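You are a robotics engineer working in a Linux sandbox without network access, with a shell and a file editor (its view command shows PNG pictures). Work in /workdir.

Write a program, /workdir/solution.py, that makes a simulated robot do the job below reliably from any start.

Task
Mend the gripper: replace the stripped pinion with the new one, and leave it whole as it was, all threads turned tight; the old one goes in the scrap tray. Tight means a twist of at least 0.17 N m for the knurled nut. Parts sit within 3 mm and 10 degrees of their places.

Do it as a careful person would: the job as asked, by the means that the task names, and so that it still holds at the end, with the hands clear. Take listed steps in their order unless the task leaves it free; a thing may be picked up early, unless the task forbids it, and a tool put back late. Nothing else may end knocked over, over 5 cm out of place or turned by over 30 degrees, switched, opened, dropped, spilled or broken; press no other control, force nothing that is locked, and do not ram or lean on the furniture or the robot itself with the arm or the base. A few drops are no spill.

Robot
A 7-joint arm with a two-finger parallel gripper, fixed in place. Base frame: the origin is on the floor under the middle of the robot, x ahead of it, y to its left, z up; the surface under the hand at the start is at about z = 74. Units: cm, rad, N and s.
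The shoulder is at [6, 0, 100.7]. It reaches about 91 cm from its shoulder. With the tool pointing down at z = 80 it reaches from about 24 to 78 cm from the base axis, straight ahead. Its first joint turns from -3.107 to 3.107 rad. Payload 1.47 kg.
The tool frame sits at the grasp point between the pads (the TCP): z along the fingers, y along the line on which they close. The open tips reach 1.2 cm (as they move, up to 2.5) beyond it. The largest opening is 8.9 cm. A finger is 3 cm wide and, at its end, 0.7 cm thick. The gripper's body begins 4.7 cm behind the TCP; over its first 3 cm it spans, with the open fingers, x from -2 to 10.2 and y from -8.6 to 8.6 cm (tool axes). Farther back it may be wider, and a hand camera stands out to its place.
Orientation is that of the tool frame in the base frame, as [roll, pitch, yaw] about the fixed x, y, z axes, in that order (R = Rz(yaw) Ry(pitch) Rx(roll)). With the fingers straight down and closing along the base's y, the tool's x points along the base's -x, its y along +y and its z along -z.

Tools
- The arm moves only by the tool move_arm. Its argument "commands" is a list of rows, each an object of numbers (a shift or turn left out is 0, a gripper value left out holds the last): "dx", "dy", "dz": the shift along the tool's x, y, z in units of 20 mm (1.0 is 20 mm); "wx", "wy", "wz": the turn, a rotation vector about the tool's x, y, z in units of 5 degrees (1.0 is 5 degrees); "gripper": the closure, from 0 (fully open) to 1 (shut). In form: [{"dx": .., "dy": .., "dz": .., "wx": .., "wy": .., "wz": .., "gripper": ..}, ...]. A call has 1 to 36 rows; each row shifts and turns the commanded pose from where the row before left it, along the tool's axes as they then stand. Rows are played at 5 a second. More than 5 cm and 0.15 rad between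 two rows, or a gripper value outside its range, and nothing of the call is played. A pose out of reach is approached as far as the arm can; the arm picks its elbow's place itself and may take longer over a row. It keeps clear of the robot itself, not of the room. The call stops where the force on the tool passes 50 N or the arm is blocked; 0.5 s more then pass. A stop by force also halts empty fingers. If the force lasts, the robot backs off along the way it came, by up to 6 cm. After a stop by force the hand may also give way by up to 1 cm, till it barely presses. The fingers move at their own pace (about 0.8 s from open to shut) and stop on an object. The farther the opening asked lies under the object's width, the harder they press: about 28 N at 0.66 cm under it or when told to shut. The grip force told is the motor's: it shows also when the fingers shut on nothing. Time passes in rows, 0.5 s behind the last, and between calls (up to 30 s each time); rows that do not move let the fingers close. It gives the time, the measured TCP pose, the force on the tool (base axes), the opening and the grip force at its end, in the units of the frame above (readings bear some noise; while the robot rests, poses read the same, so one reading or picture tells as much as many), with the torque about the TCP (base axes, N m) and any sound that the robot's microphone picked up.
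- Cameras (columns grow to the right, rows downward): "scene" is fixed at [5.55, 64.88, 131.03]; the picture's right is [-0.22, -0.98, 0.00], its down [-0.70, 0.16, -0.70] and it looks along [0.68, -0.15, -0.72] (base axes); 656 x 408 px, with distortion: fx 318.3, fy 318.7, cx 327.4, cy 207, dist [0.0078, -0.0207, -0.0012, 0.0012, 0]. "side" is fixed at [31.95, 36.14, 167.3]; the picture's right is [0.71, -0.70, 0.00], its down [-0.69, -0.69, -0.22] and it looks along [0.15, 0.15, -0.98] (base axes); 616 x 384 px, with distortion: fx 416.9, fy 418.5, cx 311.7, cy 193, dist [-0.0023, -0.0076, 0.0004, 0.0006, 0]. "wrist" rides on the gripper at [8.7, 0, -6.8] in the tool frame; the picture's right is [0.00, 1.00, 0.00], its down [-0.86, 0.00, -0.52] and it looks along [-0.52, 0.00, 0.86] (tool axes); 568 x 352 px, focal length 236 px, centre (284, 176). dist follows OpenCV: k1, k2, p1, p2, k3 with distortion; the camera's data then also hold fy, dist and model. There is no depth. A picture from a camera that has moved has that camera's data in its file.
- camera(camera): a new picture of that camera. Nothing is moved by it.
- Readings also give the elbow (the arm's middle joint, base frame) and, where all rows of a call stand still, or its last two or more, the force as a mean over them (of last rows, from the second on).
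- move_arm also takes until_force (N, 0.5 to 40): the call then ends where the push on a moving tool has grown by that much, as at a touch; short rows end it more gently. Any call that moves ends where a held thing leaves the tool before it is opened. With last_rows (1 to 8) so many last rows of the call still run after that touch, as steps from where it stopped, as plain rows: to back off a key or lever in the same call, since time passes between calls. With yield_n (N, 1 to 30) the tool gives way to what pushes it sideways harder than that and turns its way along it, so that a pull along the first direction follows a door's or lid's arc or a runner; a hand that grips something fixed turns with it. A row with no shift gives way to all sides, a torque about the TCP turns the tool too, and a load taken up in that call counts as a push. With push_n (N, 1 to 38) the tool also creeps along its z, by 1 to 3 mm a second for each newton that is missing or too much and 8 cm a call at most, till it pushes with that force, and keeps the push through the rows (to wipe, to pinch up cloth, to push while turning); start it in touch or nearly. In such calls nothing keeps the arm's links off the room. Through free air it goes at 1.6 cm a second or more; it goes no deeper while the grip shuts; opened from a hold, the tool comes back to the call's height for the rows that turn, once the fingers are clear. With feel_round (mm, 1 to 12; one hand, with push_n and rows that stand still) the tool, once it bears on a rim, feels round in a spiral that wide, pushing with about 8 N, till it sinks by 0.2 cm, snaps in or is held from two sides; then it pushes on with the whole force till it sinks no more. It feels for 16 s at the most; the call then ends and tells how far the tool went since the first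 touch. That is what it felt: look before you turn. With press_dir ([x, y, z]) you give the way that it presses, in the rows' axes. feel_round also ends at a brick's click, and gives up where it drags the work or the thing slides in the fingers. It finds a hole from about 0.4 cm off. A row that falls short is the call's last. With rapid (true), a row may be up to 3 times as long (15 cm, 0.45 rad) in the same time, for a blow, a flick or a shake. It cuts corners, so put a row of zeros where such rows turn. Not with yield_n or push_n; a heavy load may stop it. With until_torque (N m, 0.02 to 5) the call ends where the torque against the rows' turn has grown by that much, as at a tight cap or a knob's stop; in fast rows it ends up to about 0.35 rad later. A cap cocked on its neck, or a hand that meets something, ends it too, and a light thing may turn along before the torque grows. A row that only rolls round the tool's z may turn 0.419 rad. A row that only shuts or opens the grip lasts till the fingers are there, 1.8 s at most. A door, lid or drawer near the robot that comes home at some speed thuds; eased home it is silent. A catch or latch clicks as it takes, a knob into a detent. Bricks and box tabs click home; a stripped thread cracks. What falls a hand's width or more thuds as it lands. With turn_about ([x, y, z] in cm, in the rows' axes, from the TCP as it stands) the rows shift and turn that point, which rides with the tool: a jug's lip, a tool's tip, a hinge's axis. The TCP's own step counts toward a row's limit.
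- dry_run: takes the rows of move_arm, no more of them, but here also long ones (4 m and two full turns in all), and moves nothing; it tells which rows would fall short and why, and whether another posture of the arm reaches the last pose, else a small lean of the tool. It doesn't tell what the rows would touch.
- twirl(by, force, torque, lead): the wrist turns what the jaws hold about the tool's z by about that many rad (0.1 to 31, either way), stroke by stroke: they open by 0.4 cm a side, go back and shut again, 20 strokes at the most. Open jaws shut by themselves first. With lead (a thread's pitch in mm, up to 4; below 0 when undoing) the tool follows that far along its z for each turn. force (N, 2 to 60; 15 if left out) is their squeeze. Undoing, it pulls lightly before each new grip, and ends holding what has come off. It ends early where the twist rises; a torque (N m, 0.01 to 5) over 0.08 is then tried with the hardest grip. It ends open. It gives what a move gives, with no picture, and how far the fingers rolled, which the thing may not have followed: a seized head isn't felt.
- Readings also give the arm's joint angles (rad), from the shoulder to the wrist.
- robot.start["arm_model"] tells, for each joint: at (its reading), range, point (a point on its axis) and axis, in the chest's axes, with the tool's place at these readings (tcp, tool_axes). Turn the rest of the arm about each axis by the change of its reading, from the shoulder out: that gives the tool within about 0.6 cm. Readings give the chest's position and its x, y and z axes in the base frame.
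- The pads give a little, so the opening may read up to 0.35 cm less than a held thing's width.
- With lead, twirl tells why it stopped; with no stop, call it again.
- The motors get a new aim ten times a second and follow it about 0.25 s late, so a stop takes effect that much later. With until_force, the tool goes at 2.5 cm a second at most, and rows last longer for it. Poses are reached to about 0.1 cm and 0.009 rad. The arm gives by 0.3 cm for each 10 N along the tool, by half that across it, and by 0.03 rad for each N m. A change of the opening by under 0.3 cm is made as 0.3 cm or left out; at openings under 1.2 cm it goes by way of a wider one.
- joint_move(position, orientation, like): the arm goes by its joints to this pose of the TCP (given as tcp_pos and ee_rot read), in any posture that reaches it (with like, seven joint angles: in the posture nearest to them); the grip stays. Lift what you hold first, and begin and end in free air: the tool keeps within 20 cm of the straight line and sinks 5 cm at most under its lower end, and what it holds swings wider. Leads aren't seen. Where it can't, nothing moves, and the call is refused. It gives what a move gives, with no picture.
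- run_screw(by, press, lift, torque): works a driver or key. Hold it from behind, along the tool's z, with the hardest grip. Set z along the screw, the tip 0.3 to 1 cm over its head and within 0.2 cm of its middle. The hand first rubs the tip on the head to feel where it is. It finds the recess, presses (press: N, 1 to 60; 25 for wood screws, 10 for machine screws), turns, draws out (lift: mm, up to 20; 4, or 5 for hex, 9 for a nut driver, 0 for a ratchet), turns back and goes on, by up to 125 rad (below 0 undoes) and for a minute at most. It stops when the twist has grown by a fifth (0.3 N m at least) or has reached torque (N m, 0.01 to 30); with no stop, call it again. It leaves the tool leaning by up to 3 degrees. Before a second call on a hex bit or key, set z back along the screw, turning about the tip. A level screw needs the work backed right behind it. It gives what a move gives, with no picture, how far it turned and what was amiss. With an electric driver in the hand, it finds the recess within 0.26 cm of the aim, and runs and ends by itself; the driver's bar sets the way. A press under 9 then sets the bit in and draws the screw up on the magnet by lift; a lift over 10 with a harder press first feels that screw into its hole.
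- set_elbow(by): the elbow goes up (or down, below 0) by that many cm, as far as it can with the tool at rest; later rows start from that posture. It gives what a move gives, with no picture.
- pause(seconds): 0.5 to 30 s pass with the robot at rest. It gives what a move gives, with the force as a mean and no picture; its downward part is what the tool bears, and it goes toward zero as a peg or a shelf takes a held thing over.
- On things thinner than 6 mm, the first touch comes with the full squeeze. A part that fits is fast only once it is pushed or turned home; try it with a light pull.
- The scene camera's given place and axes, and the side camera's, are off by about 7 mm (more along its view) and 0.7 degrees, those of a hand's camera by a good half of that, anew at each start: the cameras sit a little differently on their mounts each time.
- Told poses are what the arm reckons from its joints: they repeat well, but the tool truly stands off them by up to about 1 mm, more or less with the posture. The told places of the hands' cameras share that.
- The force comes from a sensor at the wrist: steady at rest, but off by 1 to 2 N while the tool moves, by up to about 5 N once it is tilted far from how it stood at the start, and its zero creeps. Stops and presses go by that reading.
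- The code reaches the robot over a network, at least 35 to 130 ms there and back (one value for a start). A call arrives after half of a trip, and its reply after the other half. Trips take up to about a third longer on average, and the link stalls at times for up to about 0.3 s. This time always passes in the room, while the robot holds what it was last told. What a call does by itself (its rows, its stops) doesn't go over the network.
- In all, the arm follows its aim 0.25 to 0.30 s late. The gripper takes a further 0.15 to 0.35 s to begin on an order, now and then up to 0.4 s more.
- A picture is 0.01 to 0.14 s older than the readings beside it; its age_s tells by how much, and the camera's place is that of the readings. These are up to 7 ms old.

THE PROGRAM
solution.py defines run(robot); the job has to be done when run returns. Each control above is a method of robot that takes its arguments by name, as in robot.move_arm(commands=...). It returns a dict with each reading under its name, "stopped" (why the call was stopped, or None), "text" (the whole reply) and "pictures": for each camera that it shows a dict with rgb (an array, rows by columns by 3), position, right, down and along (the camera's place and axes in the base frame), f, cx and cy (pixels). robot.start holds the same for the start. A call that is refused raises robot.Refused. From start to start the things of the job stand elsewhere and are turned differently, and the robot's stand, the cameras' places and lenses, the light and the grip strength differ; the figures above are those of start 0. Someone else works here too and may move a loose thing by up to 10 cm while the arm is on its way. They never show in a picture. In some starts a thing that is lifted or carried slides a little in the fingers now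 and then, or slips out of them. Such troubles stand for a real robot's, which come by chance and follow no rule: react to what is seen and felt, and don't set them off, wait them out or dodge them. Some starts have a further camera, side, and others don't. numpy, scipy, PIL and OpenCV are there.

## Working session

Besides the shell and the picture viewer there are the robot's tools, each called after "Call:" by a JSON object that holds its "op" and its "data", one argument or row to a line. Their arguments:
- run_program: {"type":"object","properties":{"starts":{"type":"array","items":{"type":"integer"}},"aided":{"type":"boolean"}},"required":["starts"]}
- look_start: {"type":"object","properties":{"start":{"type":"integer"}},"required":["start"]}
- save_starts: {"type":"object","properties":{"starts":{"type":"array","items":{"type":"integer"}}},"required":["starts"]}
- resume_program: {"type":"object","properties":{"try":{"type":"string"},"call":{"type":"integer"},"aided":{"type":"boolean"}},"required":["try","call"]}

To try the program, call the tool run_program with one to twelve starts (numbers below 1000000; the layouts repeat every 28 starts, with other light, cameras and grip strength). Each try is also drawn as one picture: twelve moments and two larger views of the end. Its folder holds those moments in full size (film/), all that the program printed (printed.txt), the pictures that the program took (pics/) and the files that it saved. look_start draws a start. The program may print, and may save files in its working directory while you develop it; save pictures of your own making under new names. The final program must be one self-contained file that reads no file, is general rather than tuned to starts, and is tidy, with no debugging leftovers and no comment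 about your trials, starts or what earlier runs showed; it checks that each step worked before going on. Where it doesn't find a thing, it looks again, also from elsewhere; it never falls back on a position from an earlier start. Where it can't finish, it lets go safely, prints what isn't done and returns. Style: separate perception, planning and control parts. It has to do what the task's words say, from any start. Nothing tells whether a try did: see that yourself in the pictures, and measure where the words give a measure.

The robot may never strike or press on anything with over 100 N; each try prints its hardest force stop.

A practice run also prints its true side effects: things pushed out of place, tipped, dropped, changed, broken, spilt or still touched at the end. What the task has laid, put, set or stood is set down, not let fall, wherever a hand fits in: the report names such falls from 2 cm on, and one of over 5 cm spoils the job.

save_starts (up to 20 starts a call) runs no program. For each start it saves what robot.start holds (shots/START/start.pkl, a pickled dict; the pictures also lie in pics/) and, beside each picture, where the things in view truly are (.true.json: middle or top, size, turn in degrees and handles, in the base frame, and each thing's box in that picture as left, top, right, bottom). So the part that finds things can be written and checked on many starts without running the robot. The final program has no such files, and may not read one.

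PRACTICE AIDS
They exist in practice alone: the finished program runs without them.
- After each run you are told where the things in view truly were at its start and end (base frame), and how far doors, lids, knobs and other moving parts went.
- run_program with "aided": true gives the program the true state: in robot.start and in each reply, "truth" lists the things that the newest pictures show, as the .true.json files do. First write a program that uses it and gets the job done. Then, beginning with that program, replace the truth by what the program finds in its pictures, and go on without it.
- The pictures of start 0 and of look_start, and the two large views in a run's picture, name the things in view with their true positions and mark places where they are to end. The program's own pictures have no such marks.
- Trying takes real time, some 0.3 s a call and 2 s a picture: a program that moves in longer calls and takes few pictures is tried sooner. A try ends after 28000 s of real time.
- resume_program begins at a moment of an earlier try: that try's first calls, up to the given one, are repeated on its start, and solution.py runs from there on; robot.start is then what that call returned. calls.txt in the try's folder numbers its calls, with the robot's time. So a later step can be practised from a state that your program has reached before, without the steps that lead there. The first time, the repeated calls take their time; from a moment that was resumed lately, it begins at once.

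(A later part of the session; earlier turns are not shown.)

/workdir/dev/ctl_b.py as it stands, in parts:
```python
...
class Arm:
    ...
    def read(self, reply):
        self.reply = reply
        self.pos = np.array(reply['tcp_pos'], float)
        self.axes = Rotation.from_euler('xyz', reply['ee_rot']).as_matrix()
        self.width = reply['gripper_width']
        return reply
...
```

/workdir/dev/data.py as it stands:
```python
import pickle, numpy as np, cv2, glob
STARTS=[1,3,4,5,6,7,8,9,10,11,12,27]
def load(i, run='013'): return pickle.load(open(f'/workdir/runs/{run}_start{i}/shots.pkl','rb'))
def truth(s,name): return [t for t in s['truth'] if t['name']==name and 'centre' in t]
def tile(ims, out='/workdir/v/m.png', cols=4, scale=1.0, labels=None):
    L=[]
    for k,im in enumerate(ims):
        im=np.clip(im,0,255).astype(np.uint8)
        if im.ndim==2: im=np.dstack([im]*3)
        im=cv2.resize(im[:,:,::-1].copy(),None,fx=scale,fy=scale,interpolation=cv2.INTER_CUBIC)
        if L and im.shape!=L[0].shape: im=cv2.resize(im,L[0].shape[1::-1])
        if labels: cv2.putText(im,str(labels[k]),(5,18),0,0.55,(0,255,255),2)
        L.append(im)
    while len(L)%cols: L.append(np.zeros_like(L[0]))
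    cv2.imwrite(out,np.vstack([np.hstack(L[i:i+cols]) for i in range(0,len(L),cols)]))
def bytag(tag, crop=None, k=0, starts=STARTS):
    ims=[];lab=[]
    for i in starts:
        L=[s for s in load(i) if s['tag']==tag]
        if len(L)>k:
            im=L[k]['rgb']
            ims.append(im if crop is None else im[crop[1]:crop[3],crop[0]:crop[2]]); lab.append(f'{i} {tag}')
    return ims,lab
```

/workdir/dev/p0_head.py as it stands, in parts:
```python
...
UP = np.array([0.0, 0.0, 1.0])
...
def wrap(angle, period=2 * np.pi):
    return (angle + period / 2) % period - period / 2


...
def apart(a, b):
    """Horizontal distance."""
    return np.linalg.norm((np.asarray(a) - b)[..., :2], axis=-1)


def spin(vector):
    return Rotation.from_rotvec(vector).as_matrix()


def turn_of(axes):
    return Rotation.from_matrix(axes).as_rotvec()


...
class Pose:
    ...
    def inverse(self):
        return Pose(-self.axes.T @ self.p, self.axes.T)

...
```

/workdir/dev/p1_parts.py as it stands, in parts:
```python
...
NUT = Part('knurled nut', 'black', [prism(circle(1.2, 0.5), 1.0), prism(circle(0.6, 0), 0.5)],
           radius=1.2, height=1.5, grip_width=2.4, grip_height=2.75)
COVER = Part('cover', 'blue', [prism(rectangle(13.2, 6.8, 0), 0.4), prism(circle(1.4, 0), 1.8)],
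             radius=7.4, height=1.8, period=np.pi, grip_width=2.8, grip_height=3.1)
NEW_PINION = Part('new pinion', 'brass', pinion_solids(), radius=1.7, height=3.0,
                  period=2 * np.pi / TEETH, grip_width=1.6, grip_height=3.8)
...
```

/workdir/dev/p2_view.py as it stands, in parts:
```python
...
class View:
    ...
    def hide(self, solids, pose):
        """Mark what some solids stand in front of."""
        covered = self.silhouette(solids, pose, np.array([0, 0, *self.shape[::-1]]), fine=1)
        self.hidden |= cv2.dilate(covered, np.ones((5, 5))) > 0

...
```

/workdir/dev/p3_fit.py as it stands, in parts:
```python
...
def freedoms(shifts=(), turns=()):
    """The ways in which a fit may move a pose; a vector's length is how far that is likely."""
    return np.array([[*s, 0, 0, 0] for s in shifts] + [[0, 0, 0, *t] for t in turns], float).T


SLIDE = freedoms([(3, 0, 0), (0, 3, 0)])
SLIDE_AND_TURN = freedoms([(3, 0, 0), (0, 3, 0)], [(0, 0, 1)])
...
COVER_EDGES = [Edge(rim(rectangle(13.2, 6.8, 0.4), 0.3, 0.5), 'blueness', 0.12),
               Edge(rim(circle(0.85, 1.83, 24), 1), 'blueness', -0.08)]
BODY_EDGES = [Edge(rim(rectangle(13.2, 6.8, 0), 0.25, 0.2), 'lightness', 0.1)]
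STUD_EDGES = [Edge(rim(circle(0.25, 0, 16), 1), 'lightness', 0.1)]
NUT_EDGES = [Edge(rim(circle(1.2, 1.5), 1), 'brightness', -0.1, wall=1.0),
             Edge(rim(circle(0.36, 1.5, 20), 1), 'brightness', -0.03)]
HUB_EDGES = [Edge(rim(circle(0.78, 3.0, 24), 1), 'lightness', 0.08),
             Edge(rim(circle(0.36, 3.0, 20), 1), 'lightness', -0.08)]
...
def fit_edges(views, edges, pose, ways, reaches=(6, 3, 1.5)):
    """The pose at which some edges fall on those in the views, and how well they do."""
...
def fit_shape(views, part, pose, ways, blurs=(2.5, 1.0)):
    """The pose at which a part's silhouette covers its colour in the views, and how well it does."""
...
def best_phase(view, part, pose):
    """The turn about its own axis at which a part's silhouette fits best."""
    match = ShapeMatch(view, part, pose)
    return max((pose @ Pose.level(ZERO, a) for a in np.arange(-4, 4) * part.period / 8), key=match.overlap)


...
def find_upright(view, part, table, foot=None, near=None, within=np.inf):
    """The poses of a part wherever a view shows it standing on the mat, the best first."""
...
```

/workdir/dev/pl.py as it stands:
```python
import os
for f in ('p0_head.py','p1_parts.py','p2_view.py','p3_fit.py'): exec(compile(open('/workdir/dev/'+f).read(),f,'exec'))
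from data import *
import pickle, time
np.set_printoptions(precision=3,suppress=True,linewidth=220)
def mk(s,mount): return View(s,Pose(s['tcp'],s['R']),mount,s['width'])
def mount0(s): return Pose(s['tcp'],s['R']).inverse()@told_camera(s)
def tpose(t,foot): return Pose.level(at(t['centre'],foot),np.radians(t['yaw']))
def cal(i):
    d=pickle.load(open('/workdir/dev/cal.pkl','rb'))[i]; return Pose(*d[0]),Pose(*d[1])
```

```bash
cd /workdir/dev && cat >> pl.py <<'E'
import re
def setup(i,run='013'):
    S=load(i,run); m,c=cal(i)
    z=float(re.search(r'TOUCH \[(.*?)\]',open(f'/workdir/runs/{run}_start{i}/printed.txt').read())[1].split()[2])
    dz=z-82.64; m=Pose(m.p-dz*UP,m.axes); c=Pose(c.p+dz*UP,c.axes)
    return S,m,c,74+dz
def near(s,name):
    return min(truth(s,name),key=lambda t: np.linalg.norm(np.array(t['centre'])-s['tcp']))
E
cat > t6.py <<'E'
from pl import *
import sys
R={}
def add(k,*v): R.setdefault(k,[]).append(np.concatenate([np.ravel(a) for a in v]))
def diff(a,b,frame=None):
    d=(frame if frame is not None else b.axes).T@(a.p-b.p); return [d[0],d[1],np.degrees(wrap(a.yaw-b.yaw,np.pi))]
for i in STARTS:
    S,m,c,T=setup(i); ref=c; last={}
    for s in S[10:]:
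        tag=s['tag']; v=mk(s,m); tool=v.tool
        b=truth(s,'gripper body')
        if tag in ('nut on','cover on','cover back','nut back','nut set','knurled nut over'):
            p,q=fit_edges([v],COVER_EDGES,ref,SLIDE_AND_TURN); add('cover:'+tag,diff(p,ref),q); ref=p
            for side in (-1,1):
                if tag in('cover on','cover back') or (tag=='knurled nut over' and apart(ref([side*5.6,0,0]),tool.p)<2):
                    s0=Pose(ref([side*5.6,0,1.8]),ref.axes); p,q=fit_edges([v],STUD_EDGES,s0,SLIDE,(2,1.5)); d=tool.axes.T@(p.p-s0.p); add('stud:'+tag,d[:2]*[1,np.sign((tool.axes.T@(s0.p-tool.p))[1]) if tag!='knurled nut over' else 1],q)
            if tag=='cover on': body=ref
        if i!=27 and tag in ('old on','old off','pinion over','pinion aligned','pinion pushed','new on','gripper cover over','cover off'):
            if 'cover' in tag: v.hide(COVER.solids,tool@Pose(3.1*UP,tool_flip:=spin([np.pi,0,0])@spin(np.pi/2*UP)))
            p,q=fit_edges([v],BODY_EDGES,body,SLIDE_AND_TURN); add('body:'+tag,diff(p,body,tool.axes),q)
            if tag=='old on': body=p
            last['body']=p
        for name,part,pre in (('knurled nut',NUT,'knurled nut'),('pinion',NEW_PINION,'pinion'),('gripper cover',COVER,'gripper cover')):
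            if tag in (pre+' above',pre+' near'):
                t=near(s,name)
                if apart(t['centre'],s['tcp'])>1: continue
                F=find_upright(v,part,T,near=s['tcp'],within=3)
                if not F: print('none',i,tag); continue
                p,o=F[0]; p0=p
                if part is NEW_PINION:
                    p,o=fit_shape([v],part,best_phase(v,part,p),SLIDE_AND_TURN,(1.0,)); add('phase:'+tag,np.degrees(wrap(p.yaw-np.radians(t['yaw']),np.pi/6)),o); p0=p
                    p2,q=fit_edges([v],HUB_EDGES,p,SLIDE,(2,1.5)); add('hub-shape:'+tag,diff(p2,p,tool.axes),q)
                else:
                    p,q=fit_edges([v],NUT_EDGES if part is NUT else COVER_EDGES,p,SLIDE if part is NUT else SLIDE_AND_TURN,(3,1.5)); add('edge-shape:'+tag,diff(p,p0,tool.axes),o,q)
                if 'near' in tag and name in last: add('near-above:'+tag,diff(p,last[name],tool.axes)[:2])
                last[name]=p
            if tag in (pre+' gripped',pre+' lifted',pre+' over',pre+' aligned',pre+' pushed',pre+' felt') and s['width']>1 and name in last and i!=27:
                t=near(s,name)
                if 'gripped' in tag: g=tool.inverse()@last[name]; g.p[1]=0; last['g']=g
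                p=tool@last['g']; X,Y,Z=tool.axes.T
                if part is NEW_PINION:
                    p,q=fit_shape([v],part,best_phase(v,part,p),freedoms([X,.1*Y],[Z])); add('phase:'+tag,np.degrees(wrap(p.yaw-np.radians(t['yaw']),np.pi/6)),q)
                    p2,q2=fit_edges([v],HUB_EDGES,p,freedoms([X,.1*Y]),(2,1.5)); add('hub-shape:'+tag,diff(p2,p,tool.axes)[:2],q2)
                    p2,q2=fit_shape([v],part,p,freedoms([X,.1*Y,Z],[Z,.2*Y])); add('full:'+tag,tool.axes.T@(p2.p-p.p),np.degrees(tool.axes.T@turn_of(p2.axes@p.axes.T)),q2)
                elif part is NUT: p,q=fit_edges([v],NUT_EDGES,p,freedoms([X,.1*Y]))
                else: p,q=fit_edges([v],COVER_EDGES,p,freedoms([X,.1*Y,Z],[Z,.2*Y,.01*X]))
                g=tool.inverse()@p; add('hand:'+tag,g.p-last['g'].p,g.p[1],q)
                if part is NEW_PINION and tag=='pinion pushed' and s['tcp'][2]<81.3: add('seated',diff(p,last['body'],tool.axes)[:2])
                if 'gripped' in tag: last['g']=g
for k in sorted(R):
    a=np.array(R[k]); print(k.ljust(32),len(a),'med',np.median(a,0).round(2),'mad',(1.48*np.median(abs(a-np.median(a,0)),0)).round(2),'min',a.min(0).round(2),'max',a.max(0).round(2))
E
python3 t6.py
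```

```text
body:cover off                   11 med [-0.01  0.01  0.05  0.81] mad [0.03 0.01 0.13 0.02] min [-0.05 -0.02 -0.19  0.77] max [0.05 0.03 0.19 0.83]
body:gripper cover over          10 med [ 0.01  0.   -0.02  0.8 ] mad [0.01 0.01 0.2  0.03] min [-0.   -0.03 -0.2   0.7 ] max [0.04 0.02 0.22 0.83]
body:new on                      10 med [ 0.01  0.   -0.04  0.87] mad [0.02 0.01 0.1  0.01] min [-0.02 -0.04 -0.15  0.85] max [0.03 0.03 0.21 0.88]
body:old off                     11 med [ 0.01  0.01 -0.03  0.74] mad [0.01 0.02 0.04 0.01] min [-0.02 -0.04 -0.12  0.72] max [0.03 0.02 0.12 0.75]
body:old on                      11 med [-0.01  0.01  0.07  0.87] mad [0.02 0.01 0.07 0.01] min [-0.03 -0.02 -0.21  0.84] max [0.02 0.04 0.16 0.88]
body:pinion aligned              11 med [-0.01 -0.   -0.01  0.76] mad [0.01 0.01 0.09 0.02] min [-0.03 -0.03 -0.14  0.73] max [0.03 0.03 0.12 0.78]
body:pinion over                 12 med [ 0.01 -0.01 -0.05  0.74] mad [0.02 0.03 0.11 0.01] min [-0.04 -0.04 -0.15  0.73] max [0.03 0.03 0.17 0.78]
body:pinion pushed               11 med [0.   0.   0.01 0.79] mad [0.01 0.02 0.11 0.02] min [-0.03 -0.03 -0.21  0.76] max [0.03 0.03 0.14 0.8 ]
cover:cover back                 10 med [0.01 0.   0.02 0.94] mad [0.06 0.03 0.16 0.01] min [-0.08 -0.04 -0.25  0.91] max [0.08 0.04 0.57 0.95]
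cover:cover on                   12 med [0.03 0.01 0.09 0.92] mad [0.02 0.03 0.1  0.01] min [-0.03 -0.01 -0.04  0.91] max [0.08 0.06 0.52 0.95]
cover:knurled nut over           20 med [-0.01 -0.   -0.01  0.86] mad [0.03 0.02 0.14 0.04] min [-0.05 -0.08 -0.32  0.8 ] max [0.06 0.06 0.35 0.9 ]
cover:nut back                   20 med [ 0.   -0.    0.06  0.88] mad [0.02 0.03 0.17 0.05] min [-0.05 -0.06 -0.6   0.8 ] max [0.05 0.08 0.3  0.98]
cover:nut on                     24 med [-0.    0.   -0.05  0.85] mad [0.03 0.02 0.13 0.04] min [-0.08 -0.03 -0.36  0.81] max [0.04 0.05 0.18 0.89]
cover:nut set                    20 med [-0.    0.01  0.    0.79] mad [0.02 0.04 0.15 0.03] min [-0.04 -0.05 -0.19  0.67] max [0.03 0.17 1.13 0.86]
edge-shape:gripper cover above   10 med [ 0.04  0.   -0.02  0.96  1.  ] mad [0.01 0.01 0.05 0.   0.  ] min [ 0.02 -0.01 -0.08  0.96  1.  ] max [0.05 0.01 0.08 0.97 1.  ]
edge-shape:gripper cover near    10 med [ 0.07 -0.   -0.05  0.97  1.  ] mad [0.02 0.   0.07 0.   0.  ] min [ 0.05 -0.01 -0.12  0.97  0.99] max [0.09 0.01 0.13 0.98 1.  ]
edge-shape:knurled nut above     20 med [-0.17 -0.03  0.    0.86  1.  ] mad [0.02 0.01 0.   0.03 0.  ] min [-0.22 -0.05  0.    0.74  0.94] max [-0.11  0.    0.    0.92  1.  ]
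edge-shape:knurled nut near      20 med [-0.2  -0.03  0.    0.87  1.  ] mad [0.04 0.   0.   0.04 0.  ] min [-0.27 -0.05  0.    0.75  0.9 ] max [-0.12 -0.    0.    0.94  1.  ]
full:pinion aligned              11 med [-0.22  0.    0.12  0.   -5.23 -0.17  0.95] mad [0.06 0.01 0.11 0.   1.22 0.58 0.01] min [-0.64 -0.04 -0.03 -0.   -8.83 -1.7   0.93] max [-0.11  0.04  0.79  0.   -3.23  1.84  0.96]
full:pinion felt                 4 med [ -0.13   0.02   0.21   0.   -11.25  -1.1    0.9 ] mad [0.16 0.05 0.49 0.   9.47 1.77 0.02] min [ -0.61  -0.04  -0.46  -0.   -19.29  -2.7    0.88] max [-0.01  0.1   0.54  0.   23.57  1.21  0.91]
full:pinion gripped              13 med [-0.21 -0.    0.19  0.   -2.31  0.11  0.97] mad [0.02 0.01 0.09 0.   2.52 0.36 0.01] min [-0.32 -0.02  0.01 -0.   -5.06 -1.54  0.94] max [-0.    0.03  0.44  0.    5.33  1.35  0.97]
full:pinion lifted               13 med [-0.28 -0.    0.24 -0.   -0.22  0.12  0.97] mad [0.09 0.01 0.17 0.   4.36 0.49 0.01] min [-0.34 -0.01 -0.01 -0.   -6.45 -1.54  0.93] max [-0.03  0.02  0.41  0.    3.83  1.41  0.98]
full:pinion over                 11 med [-0.23 -0.    0.32  0.    1.24 -0.03  0.95] mad [0.08 0.01 0.22 0.   5.69 0.33 0.01] min [-0.64 -0.01  0.09 -0.   -3.29 -0.74  0.93] max [-0.14  0.01  0.84  0.    9.09  1.33  0.96]
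full:pinion pushed               11 med [-0.36 -0.01  0.46  0.   -6.11  0.4   0.91] mad [ 0.33  0.03  0.72  0.   11.83  1.7   0.03] min [ -0.64  -0.16  -0.22  -0.   -17.54  -8.22   0.89] max [-0.06  0.13  1.15  0.   23.07  5.64  0.95]
hand:gripper cover aligned       10 med [-0.   -0.    0.   -0.    0.95] mad [0.   0.01 0.   0.01 0.05] min [-0.01 -0.01  0.   -0.03  0.87] max [0.01 0.01 0.01 0.01 1.  ]
hand:gripper cover felt          5 med [-0.01 -0.01 -0.04 -0.    0.85] mad [0.   0.   0.01 0.01 0.01] min [-0.02 -0.01 -0.11 -0.02  0.83] max [ 0.    0.02 -0.02  0.01  0.86]
hand:gripper cover gripped       10 med [-0.01 -0.   -0.01 -0.    1.  ] mad [0.01 0.02 0.02 0.02 0.01] min [-0.03 -0.03 -0.04 -0.03  0.94] max [0.12 0.01 0.03 0.01 1.  ]
hand:gripper cover lifted        10 med [-0.01  0.    0.    0.    0.97] mad [0.   0.   0.   0.02 0.03] min [-0.01 -0.    0.   -0.03  0.89] max [0.   0.   0.01 0.01 1.  ]
hand:gripper cover over          10 med [ 0. -0.  0. -0.  0.] mad [0.   0.   0.   0.02 0.  ] min [-0.   -0.   -0.   -0.03  0.  ] max [0.   0.   0.   0.01 0.  ]
hand:gripper cover pushed        10 med [ 0.   -0.    0.   -0.    0.88] mad [0.01 0.01 0.   0.01 0.07] min [-0.01 -0.01 -0.01 -0.02  0.8 ] max [0.08 0.01 0.01 0.01 1.  ]
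hand:knurled nut aligned         20 med [-0.02 -0.    0.   -0.01  0.97] mad [0.01 0.01 0.   0.02 0.04] min [-0.05 -0.03 -0.   -0.05  0.87] max [0.01 0.02 0.   0.02 1.  ]
hand:knurled nut felt            5 med [-0.05 -0.01  0.   -0.01  0.79] mad [0.04 0.01 0.   0.02 0.07] min [-0.11 -0.01 -0.   -0.03  0.75] max [-0.01  0.01  0.    0.01  0.95]
hand:knurled nut gripped         20 med [-0.02 -0.01  0.   -0.01  0.9 ] mad [0.02 0.02 0.   0.02 0.07] min [-0.06 -0.04 -0.   -0.04  0.78] max [0.02 0.02 0.   0.02 0.98]
hand:knurled nut lifted          20 med [-0.01 -0.    0.   -0.01  0.94] mad [0.01 0.01 0.   0.02 0.06] min [-0.05 -0.03 -0.   -0.05  0.72] max [0.01 0.02 0.   0.02 1.  ]
hand:knurled nut over            20 med [-0.03  0.    0.   -0.    0.95] mad [0.01 0.01 0.   0.02 0.04] min [-0.05 -0.02 -0.   -0.03  0.82] max [0.01 0.03 0.   0.02 1.  ]
hand:knurled nut pushed          20 med [-0.02  0.01  0.   -0.    0.89] mad [0.01 0.01 0.   0.01 0.06] min [-0.06 -0.02 -0.   -0.04  0.78] max [0.01 0.03 0.   0.02 1.  ]
hand:pinion aligned              11 med [-0.02 -0.01  0.   -0.01  0.92] mad [0.02 0.02 0.   0.03 0.01] min [-0.05 -0.04 -0.   -0.06  0.85] max [0.47 0.03 0.   0.07 0.93]
hand:pinion felt                 4 med [-0.09 -0.06  0.   -0.07  0.85] mad [0.08 0.2  0.   0.22 0.01] min [-0.18 -0.25  0.   -0.22  0.83] max [0.36 0.08 0.   0.09 0.86]
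hand:pinion gripped              13 med [-0.03  0.    0.    0.    0.94] mad [0.03 0.03 0.   0.03 0.01] min [-0.13 -0.12 -0.   -0.12  0.93] max [0.01 0.04 0.   0.04 0.95]
hand:pinion lifted               13 med [-0.02  0.    0.    0.01  0.94] mad [0.02 0.   0.   0.03 0.01] min [-0.06 -0.01 -0.   -0.13  0.93] max [0.   0.02 0.   0.07 0.95]
hand:pinion over                 11 med [ 0.02 -0.02  0.   -0.01  0.93] mad [0.03 0.02 0.   0.02 0.01] min [-0.   -0.05 -0.   -0.06  0.86] max [0.5  0.03 0.   0.   0.95]
hand:pinion pushed               11 med [-0.14 -0.    0.   -0.02  0.85] mad [0.09 0.06 0.   0.1  0.02] min [-0.2  -0.25  0.   -0.25  0.83] max [0.47 0.26 0.   0.24 0.92]
hub-shape:pinion above           17 med [0.04 0.01 0.   0.75] mad [0.03 0.04 0.   0.1 ] min [-0.02 -0.05  0.    0.66] max [0.11 0.04 0.   0.98]
hub-shape:pinion aligned         11 med [0.04 0.   0.85] mad [0.02 0.01 0.09] min [ 0.01 -0.06  0.06] max [0.1  0.04 1.  ]
hub-shape:pinion felt            4 med [-0.   -0.07  0.23] mad [0.02 0.04 0.04] min [-0.02 -0.11  0.19] max [0.07 0.05 0.72]
hub-shape:pinion gripped         13 med [0.01 0.   0.66] mad [0.01 0.01 0.06] min [-0.04 -0.19  0.53] max [0.04 0.02 0.88]
hub-shape:pinion lifted          13 med [ 0.03 -0.01  0.61] mad [0.01 0.02 0.09] min [ 0.01 -0.15  0.53] max [0.07 0.02 0.82]
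hub-shape:pinion near            15 med [ 0.1  -0.01  0.    0.68] mad [0.03 0.02 0.   0.07] min [ 0.02 -0.06  0.    0.61] max [0.13 0.02 0.   0.89]
hub-shape:pinion over            11 med [-0.    0.01  0.91] mad [0.03 0.01 0.05] min [-0.04 -0.03  0.28] max [0.14 0.04 0.97]
hub-shape:pinion pushed          11 med [0.01 0.   0.79] mad [0.07 0.07 0.31] min [-0.07 -0.11  0.09] max [0.14 0.11 1.  ]
near-above:gripper cover near    10 med [0.01 0.  ] mad [0.02 0.02] min [-0.03 -0.02] max [0.02 0.02]
near-above:knurled nut near      20 med [-0.   -0.01] mad [0.02 0.01] min [-0.04 -0.03] max [0.03 0.02]
near-above:pinion near           15 med [-0.    0.01] mad [0.03 0.02] min [-0.07 -0.02] max [0.11 0.03]
phase:pinion above               17 med [-0.05  0.92] mad [0.49 0.01] min [-0.71  0.76] max [0.77 0.94]
phase:pinion aligned             11 med [-0.65  0.92] mad [0.43 0.01] min [-2.13  0.85] max [2.16 0.93]
phase:pinion felt                4 med [-2.86  0.85] mad [11.77  0.01] min [-11.02   0.83] max [5.72 0.86]
phase:pinion gripped             13 med [0.19 0.94] mad [0.77 0.01] min [-3.72  0.93] max [0.98 0.95]
phase:pinion lifted              13 med [0.23 0.94] mad [0.96 0.01] min [-4.32  0.93] max [1.75 0.95]
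phase:pinion near                15 med [-0.    0.94] mad [0.31 0.  ] min [-0.62  0.91] max [0.9  0.95]
phase:pinion over                11 med [-0.26  0.93] mad [0.29 0.01] min [-1.18  0.86] max [1.05 0.95]
phase:pinion pushed              11 med [-0.7   0.85] mad [5.85 0.02] min [-9.82  0.83] max [13.35  0.92]
seated                           7 med [-0.19  0.05] mad [0.05 0.2 ] min [-0.28 -0.24] max [-0.11  0.24]
stud:cover back                  20 med [-0.02  0.    0.75] mad [0.04 0.04 0.09] min [-0.07 -0.05  0.5 ] max [0.03 0.09 0.94]
stud:cover on                    24 med [-0.03  0.    0.75] mad [0.02 0.03 0.09] min [-0.06 -0.04  0.5 ] max [0.01 0.05 1.  ]
stud:knurled nut over            20 med [-0.03  0.02  0.66] mad [0.05 0.04 0.14] min [-0.12 -0.06  0.56] max [0.05 0.09 1.  ]
```

```bash
cd /workdir; ls dev; cat dev/p0_head.py dev/p1_parts.py
```

```text
cal.pkl
ctl_a.py
ctl_b.py
data.py
e1.py
e2.py
e3.py
e4.py
e5.py
e6.py
e7.py
e8.py
e9.py
job_a.py
job_b.py
lib0.py
lib1.py
mont.py
p0_head.py
p1_parts.py
p2_view.py
p3_fit.py
pl.py
sheet.py
t1.py
t2.py
t3.py
t4.py
t5.py
t6.py
"""Replace the stripped pinion of a rack-and-pinion gripper.

Sections: geometry, perception, planning, control, and the job itself.
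Lengths are in cm, angles in rad, forces in N; places are in the base frame.
"""
from dataclasses import dataclass

import cv2
import numpy as np
from scipy.optimize import least_squares
from scipy.spatial.transform import Rotation

# ============================================================== geometry

UP = np.array([0.0, 0.0, 1.0])
FLAT = np.array([1.0, 1.0, 0.0])
ZERO = np.zeros(3)


def wrap(angle, period=2 * np.pi):
    return (angle + period / 2) % period - period / 2


def along(angle):
    return np.array([np.cos(angle), np.sin(angle), 0.0])


def at(point, z):
    return np.array([point[0], point[1], z], float)


def apart(a, b):
    """Horizontal distance."""
    return np.linalg.norm((np.asarray(a) - b)[..., :2], axis=-1)


def spin(vector):
    return Rotation.from_rotvec(vector).as_matrix()


def turn_of(axes):
    return Rotation.from_matrix(axes).as_rotvec()


def tilt_to(direction):
    """The shortest turn that takes the vertical to a direction."""
    axis = np.cross(UP, direction)
    size = np.linalg.norm(axis)
    return axis / size * np.arctan2(size, direction[2]) if size > 1e-9 else ZERO


@dataclass
class Pose:
    p: np.ndarray
    axes: np.ndarray

    @staticmethod
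    def level(p, yaw=0.0):
        return Pose(np.array(p, float), spin(yaw * UP))

    def __call__(self, points):
        return np.asarray(points, float) @ self.axes.T + self.p

    def __matmul__(self, other):
        return Pose(self(other.p), self.axes @ other.axes)

    def inverse(self):
        return Pose(-self.axes.T @ self.p, self.axes.T)

    def nudged(self, change):
        """Shifted by change[:3] and turned about its own origin by change[3:]."""
        return Pose(self.p + change[:3], spin(change[3:]) @ self.axes)

    @property
    def yaw(self):
        x = spin(-tilt_to(self.axes[:, 2])) @ self.axes[:, 0]
        return np.arctan2(x[1], x[0])

    @property
    def lean(self):
        return np.arccos(np.clip(self.axes[2, 2], -1, 1))


def circle(radius, z, count=32):
    return np.array([radius * along(a) + z * UP for a in np.arange(count) * 2 * np.pi / count])


def rectangle(length, width, z):
    return np.array([[x * length / 2, y * width / 2, z] for x, y in ((1, -1), (1, 1), (-1, 1), (-1, -1))])


def prism(outline, height):
    return np.vstack([outline, outline + height * UP])


def rim(outline, spacing, corner=0.0):
    """Short segments along a closed, anticlockwise outline, leaving out its corners."""
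    segments = []
    for a, b in zip(outline, np.roll(outline, -1, 0)):
        length = np.linalg.norm(b - a)
        way = (b - a) / length
        count = max(1, round((length - 2 * corner) / spacing))
        for s in corner + (np.arange(count) + 0.5) * (length - 2 * corner) / count:
            segments.append([a + way * s, a + way * (s + 0.01)])
    return np.array(segments)


# ------------------------------------------------------------- the parts
# A part's own frame has its origin in the middle of its foot and z along its axis.

TABLE_Z = 74.0      # roughly; a touch measures it
BODY_TOP = 4.3      # the cover's seat, over the table
PINION_SEAT = 3.2
STUD_TOP = 6.1
STUD_OFFSET = 5.6
THREAD_START = 5.3  # where a loose nut's foot rests on its stud
NUT_SEAT = 4.7
HUB_TOP = 6.2
TRAY_FLOOR = 0.4
TEETH = 12


@dataclass
class Part:
    name: str
    colour: str
    solids: list            # convex point sets that make up its shape
    radius: float
    height: float
    period: float = 0.0     # turn after which it looks the same; 0 if round
    grip_width: float = 0.0
    grip_height: float = 0.0  # of the TCP over its foot


def pinion_solids():
    tooth = np.array([[1.05, -0.24, 0], [1.4, -0.22, 0], [1.7, -0.07, 0],
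                      [1.7, 0.07, 0], [1.4, 0.22, 0], [1.05, 0.24, 0]])
    teeth = [prism(Pose.level(ZERO, k * 2 * np.pi / TEETH)(tooth), 0.9) for k in range(TEETH)]
    return teeth + [prism(circle(1.12, 0), 0.9), prism(circle(0.8, 0), 3.0)]


NUT = Part('knurled nut', 'black', [prism(circle(1.2, 0.5), 1.0), prism(circle(0.6, 0), 0.5)],
           radius=1.2, height=1.5, grip_width=2.4, grip_height=2.75)
COVER = Part('cover', 'blue', [prism(rectangle(13.2, 6.8, 0), 0.4), prism(circle(1.4, 0), 1.8)],
             radius=7.4, height=1.8, period=np.pi, grip_width=2.8, grip_height=3.1)
NEW_PINION = Part('new pinion', 'brass', pinion_solids(), radius=1.7, height=3.0,
                  period=2 * np.pi / TEETH, grip_width=1.6, grip_height=3.8)
OLD_PINION = Part('stripped pinion', 'pale', pinion_solids(), radius=1.7, height=3.0,
                  period=2 * np.pi / TEETH, grip_width=1.6, grip_height=3.8)
TRAY = Part('scrap tray', 'red', [prism(rectangle(12, 10, 0), 2.8)], radius=7.8, height=2.8, period=np.pi)


def finger_reach(opening):
    """How far the finger tips stand beyond the TCP."""
    return np.sqrt(5.5 ** 2 - (opening / 2 - 0.9) ** 2) - 3.01


def finger_solids(opening):
    """The fingers and their links, in the tool frame."""
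    inner, tip = opening / 2, finger_reach(opening)
    sections = [[(inner, tip), (inner + 0.7, tip), (inner + 0.7, tip - 5.5), (inner, tip - 5.5)],
                [(inner + 0.4, tip - 2.0), (inner + 1.1, tip - 2.0), (inner + 1.1, tip - 6), (inner + 0.4, tip - 6)],
                [(inner + 0.6, tip - 4.2), (inner + 1.8, tip - 4.2), (6.5, -7.0), (0.6, -7.0)]]
    return [np.array([[x, side * y, z] for x in (-1.5, 1.5) for y, z in section])
            for section in sections for side in (-1, 1)]
```

```bash
cd /workdir; cat dev/p2_view.py dev/p3_fit.py
```

```text
# ============================================================ perception

def ramp(value, low, high):
    return np.clip((value - low) / (high - low), 0, 1)


def told_camera(picture):
    axes = np.column_stack([picture['right'], picture['down'], picture['along']])
    return Pose(np.array(picture['position'], float), Rotation.from_matrix(axes).as_matrix())


class View:
    """A picture with the pose of its camera; for the wrist camera also that of the tool."""

    def __init__(self, picture, tool=None, mount=None, opening=None):
        self.focal = np.array([picture['f'], picture.get('fy', picture['f'])])
        self.centre = np.array([picture['cx'], picture['cy']])
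        rgb = np.asarray(picture['rgb'], np.float32)
        if picture.get('dist') is not None:
            lens = np.array([[self.focal[0], 0, self.centre[0]], [0, self.focal[1], self.centre[1]], [0, 0, 1]])
            rgb = cv2.undistort(rgb, lens, np.array(picture['dist'], float))
        self.rgb = cv2.GaussianBlur(rgb, (0, 0), 0.7)
        self.shape = self.rgb.shape[:2]
        self.tool = tool
        self.camera = told_camera(picture) if tool is None else tool @ mount
        self.hidden = np.zeros(self.shape, bool)
        if tool is not None:
            self.hide(finger_solids(opening), tool)
        self.maps = self._colour_maps()

    def _colour_maps(self):
        """How much each pixel looks like each material, and channels for finding edges."""
        red, green, blue = np.moveaxis(self.rgb + 6, 2, 0)
        warm, cool = np.log(red / green), np.log(blue / green)
        greenish = (warm < -0.1) & (warm > -0.4) & (cool < -0.02) & (cool > -0.35) & (green > 50)
        mat_warm, mat_cool, level = -0.21, -0.13, 135.0
        if greenish.mean() > 0.02:
            mat_warm, mat_cool, level = (np.median(c[greenish]) for c in (warm, cool, green))
        warm, cool = warm - mat_warm, cool - mat_cool
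        off_mat = np.hypot(warm, cool)
        bright = np.maximum(np.maximum(red, green), blue) / level
        return {
            'mat': ((off_mat < 0.1) & (green > 0.4 * level)).astype(np.float32),
            'blue': ramp(cool - warm, 0.4, 0.9),
            'brass': ramp(warm - cool, 0.2, 0.75) * ramp(warm, 0.9, 0.7),
            'red': ramp(warm + 0.8 * cool, 0.45, 0.85) * ramp(warm, 0.4, 0.7),
            'black': ramp(bright, 0.7, 0.45) * ramp(off_mat, 0.6, 0.45),
            'pale': ramp(warm, 0.08, 0.2) * ramp(warm, 0.75, 0.55) * ramp(cool, -0.45, -0.3),
            'blueness': (blue - red) / level,
            'lightness': red / level,
            'brightness': bright,
        }

    def project(self, points, camera=None):
        local = (camera or self.camera).inverse()(points)
        return self.centre + self.focal * local[..., :2] / np.maximum(local[..., 2:], 0.5)

    def on_plane(self, pixels, z):
        """Where the rays through some pixels meet a level plane."""
        flat = (np.asarray(pixels, float) - self.centre) / self.focal
        rays = np.concatenate([flat, np.ones_like(flat[..., :1])], -1) @ self.camera.axes.T
        return self.camera.p + rays * (z - self.camera.p[2]) / np.minimum(rays[..., 2:], -1e-3)

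    def sees(self, pixels):
        u, v = np.moveaxis(np.rint(pixels).astype(int), -1, 0)
        inside = (u > 2) & (v > 2) & (u < self.shape[1] - 3) & (v < self.shape[0] - 3)
        return inside & ~self.hidden[np.where(inside, v, 0), np.where(inside, u, 0)]

    def sample(self, name, pixels):
        grid = np.asarray(pixels, np.float32).reshape(-1, pixels.shape[-2], 2)
        values = cv2.remap(self.maps[name], grid, None, cv2.INTER_LINEAR, borderMode=cv2.BORDER_REPLICATE)
        return values.reshape(pixels.shape[:-1])

    def silhouette(self, solids, pose, box, fine=4):
        """How much of each pixel of a box (left, top, right, bottom) some solids cover."""
        size = (box[2] - box[0], box[3] - box[1])
        canvas = np.zeros((size[1] * fine, size[0] * fine), np.uint8)
        corners = (self.project(pose(np.vstack(solids))) - box[:2] + 0.5) * fine - 0.5
        corners = np.rint(np.clip(corners, -8000, 8000) * 16).astype(np.int32)
        for points in np.split(corners, np.cumsum([len(s) for s in solids])[:-1]):
            cv2.fillConvexPoly(canvas, cv2.convexHull(points), 255, shift=4)
        return cv2.resize(canvas, size, interpolation=cv2.INTER_AREA) / np.float32(255)

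    def hide(self, solids, pose):
        """Mark what some solids stand in front of."""
        covered = self.silhouette(solids, pose, np.array([0, 0, *self.shape[::-1]]), fine=1)
        self.hidden |= cv2.dilate(covered, np.ones((5, 5))) > 0

    def box_round(self, solids, pose, margin):
        pixels = self.project(pose(np.vstack(solids)))
        limit = np.array(self.shape[::-1])
        low = np.clip(pixels.min(0) - margin, 0, limit - 2)
        return np.concatenate([low, np.clip(pixels.max(0) + margin, low + 2, limit)]).astype(int)


# ------------------------------------------------- fitting models to views

def freedoms(shifts=(), turns=()):
    """The ways in which a fit may move a pose; a vector's length is how far that is likely."""
    return np.array([[*s, 0, 0, 0] for s in shifts] + [[0, 0, 0, *t] for t in turns], float).T


SLIDE = freedoms([(3, 0, 0), (0, 3, 0)])
SLIDE_AND_TURN = freedoms([(3, 0, 0), (0, 3, 0)], [(0, 0, 1)])
ANY_WAY = freedoms(2 * np.eye(3), 0.5 * np.eye(3))


@dataclass
class Edge:
    """An outline, as anticlockwise segments, across which a channel steps."""
    segments: np.ndarray
    channel: str
    step: float             # least step from outside to inside, with its sign
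    wall: float = 0.0       # depth of the wall that hangs from it, if that counts as inside


COVER_EDGES = [Edge(rim(rectangle(13.2, 6.8, 0.4), 0.3, 0.5), 'blueness', 0.12),
               Edge(rim(circle(0.85, 1.83, 24), 1), 'blueness', -0.08)]
BODY_EDGES = [Edge(rim(rectangle(13.2, 6.8, 0), 0.25, 0.2), 'lightness', 0.1)]
STUD_EDGES = [Edge(rim(circle(0.25, 0, 16), 1), 'lightness', 0.1)]
NUT_EDGES = [Edge(rim(circle(1.2, 1.5), 1), 'brightness', -0.1, wall=1.0),
             Edge(rim(circle(0.36, 1.5, 20), 1), 'brightness', -0.03)]
HUB_EDGES = [Edge(rim(circle(0.78, 3.0, 24), 1), 'lightness', 0.08),
             Edge(rim(circle(0.36, 3.0, 20), 1), 'lightness', -0.08)]


class EdgeMatch:
    """Where a view shows the points of an edge, looked for near where a pose puts them."""

    def __init__(self, view, edge, pose, reach):
        segments = edge.segments.copy()
        outward = np.cross(segments[:, 1] - segments[:, 0], UP)
        facing = np.sum((pose.inverse()(view.camera.p) - segments[:, 0]) * outward, 1) > 0
        segments[facing, :, 2] -= edge.wall
        pixels = view.project(pose(segments))
        way = pixels[:, 1] - pixels[:, 0]
        normals = way[:, ::-1] * [-1, 1] / np.maximum(np.linalg.norm(way, axis=1, keepdims=True), 1e-9)
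        offsets = np.arange(-reach - 1.5, reach + 1.6, 0.5)
        profiles = view.sample(edge.channel, pixels[:, :1] + offsets[:, None] * normals[:, None])
        steps = (profiles[:, :-4] - profiles[:, 4:]) / edge.step
        peak = steps[:, 1:-1].argmax(1) + 1
        before, top, after = (steps[np.arange(len(peak)), peak + k] for k in (-1, 0, 1))
        offset = offsets[2:-2][peak] + 0.25 * (before - after) / np.minimum(before - 2 * top + after, -1e-6)
        found = pixels[:, 0] + offset[:, None] * normals
        visible = view.sees(pixels[:, 0])
        good = visible & (top > 1) & (top >= before) & (top >= after)
        good[good] = view.sees(found[good])
        self.view, self.visible = view, visible.sum()
        self.points, self.found, self.normals = segments[good, 0], found[good], normals[good]

    def errors(self, pose, camera=None):
        return np.sum((self.view.project(pose(self.points), camera) - self.found) * self.normals, 1)


def agreement(matches, pose):
    """The share of the visible edge points that lie where the pose puts them."""
    close = sum(np.sum(np.abs(m.errors(pose)) < 1.0) for m in matches)
    return close / max(sum(m.visible for m in matches), 12)


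def fit_edges(views, edges, pose, ways, reaches=(6, 3, 1.5)):
    """The pose at which some edges fall on those in the views, and how well they do."""
    x = np.zeros(ways.shape[1])
    for reach in reaches:
        matches = [EdgeMatch(v, e, pose.nudged(ways @ x), reach) for v in views for e in edges]

        def residuals(x):
            moved = pose.nudged(ways @ x)
            return np.concatenate([m.errors(moved) for m in matches] + [0.5 * x])

        x = least_squares(residuals, x, loss='cauchy', f_scale=0.25 * reach).x
    pose = pose.nudged(ways @ x)
    return pose, agreement(matches, pose)


class ShapeMatch:
    """A part's silhouette against the patch of its colour in a view."""

    def __init__(self, view, part, pose):
        self.view, self.part = view, part
        self.box = box = view.box_round(part.solids, pose, 9)
        window = np.s_[box[1]:box[3], box[0]:box[2]]
        self.visible = (~view.hidden[window]).astype(np.float32)
        self.seen = view.maps[part.colour][window] * self.visible
        self.fine = 4 if self.seen.size < 20000 else 2

    def drawn(self, pose):
        covered = self.view.silhouette(self.part.solids, pose, self.box, self.fine)
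        return cv2.GaussianBlur(covered, (0, 0), 0.7) * self.visible

    def errors(self, pose, blur):
        return cv2.GaussianBlur(self.drawn(pose) - self.seen, (0, 0), blur).ravel()

    def overlap(self, pose):
        drawn = self.drawn(pose)
        return np.minimum(drawn, self.seen).sum() / max(np.maximum(drawn, self.seen).sum(), 10)


def fit_shape(views, part, pose, ways, blurs=(2.5, 1.0)):
    """The pose at which a part's silhouette covers its colour in the views, and how well it does."""
    x = np.zeros(ways.shape[1])
    probes = np.diag(0.03 / np.linalg.norm(ways, axis=0))
    for blur in blurs:
        matches = [ShapeMatch(v, part, pose.nudged(ways @ x)) for v in views]

        def residuals(x):
            moved = pose.nudged(ways @ x)
            return np.concatenate([m.errors(moved, blur) for m in matches] + [0.7 * x])

        def slopes(x):
            return np.column_stack([(residuals(x + d) - residuals(x - d)) / (2 * d.sum()) for d in probes])

        x = least_squares(residuals, x, slopes, max_nfev=8, xtol=1e-3, ftol=1e-3).x
    pose = pose.nudged(ways @ x)
    return pose, float(np.mean([m.overlap(pose) for m in matches]))


def best_phase(view, part, pose):
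    """The turn about its own axis at which a part's silhouette fits best."""
    match = ShapeMatch(view, part, pose)
    return max((pose @ Pose.level(ZERO, a) for a in np.arange(-4, 4) * part.period / 8), key=match.overlap)


def calibrate(views, mount, cover):
    """The wrist camera's true mount and the cover's pose, from views of the cover in many poses of the tool."""
    ways = freedoms([(0.5, 0, 0), (0, 0.5, 0), (0, 0, 0.5)], 0.01 * np.eye(3))
    x = np.zeros(9)

    def unpack(x):
        return mount.nudged(ways @ x[:6]), cover.nudged(SLIDE_AND_TURN @ x[6:])

    def residuals(x):
        mounted, pose = unpack(x)
        return np.concatenate([m.errors(pose, m.view.tool @ mounted) for m in matches] + [x])

    for reach in (14, 8, 4, 2, 1.5):
        matches = [EdgeMatch(v, e, unpack(x)[1], reach) for v in views for e in COVER_EDGES]
        x = least_squares(residuals, x, loss='cauchy', f_scale=0.25 * reach).x
        for view in views:
            view.camera = view.tool @ unpack(x)[0]
    return *unpack(x), agreement(matches, unpack(x)[1])


# --------------------------------------------------------- finding things

def on_mat(view, place, radius, table):
    """The share of mat on a ring round a place."""
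    pixels = view.project(circle(radius, table) + place * FLAT)
    visible = view.sees(pixels)
    return view.sample('mat', pixels)[visible].sum() / max(visible.sum(), 8)


def patches(view, part, foot):
    """Rough upright poses for the patches of a part's colour that have about its size."""
    mask = ((view.maps[part.colour] > 0.5) & ~view.hidden).astype(np.uint8)
    mask = cv2.morphologyEx(cv2.morphologyEx(mask, cv2.MORPH_CLOSE, np.ones((3, 3))), cv2.MORPH_OPEN, np.ones((2, 2)))
    middle = foot + part.height * (0.25 if part is COVER else 0.5)
    for outline in cv2.findContours(mask, cv2.RETR_EXTERNAL, cv2.CHAIN_APPROX_NONE)[0]:
        area = cv2.contourArea(cv2.convexHull(outline))
        if area < 12:
            continue
        places = view.on_plane(outline[:, 0], middle)
        if apart(places, view.camera.p).max() > 130:
            continue
        centre, sides, angle = cv2.minAreaRect(places[:, :2].astype(np.float32))
        pose = Pose.level(at(centre, foot), np.radians(angle if sides[0] > sides[1] else angle + 90))
        expected = view.silhouette(part.solids, pose, view.box_round(part.solids, pose, 2), fine=1).sum()
        if 0.3 * expected < area < 2.0 * expected:
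            yield pose


def find_upright(view, part, table, foot=None, near=None, within=np.inf):
    """The poses of a part wherever a view shows it standing on the mat, the best first."""
    raised = foot is not None
    found = []
    for pose in patches(view, part, foot if raised else table):
        if near is not None and apart(pose.p, near) > within:
            continue
        if on_mat(view, pose.p, part.radius + (5 if raised else 2), table) < 0.25:
            continue
        pose, overlap = fit_shape([view], part, pose, SLIDE_AND_TURN if part.radius > 5 else SLIDE)
        if overlap > 0.55:
            found.append((pose, overlap))
    return sorted(found, key=lambda item: -item[1])
```

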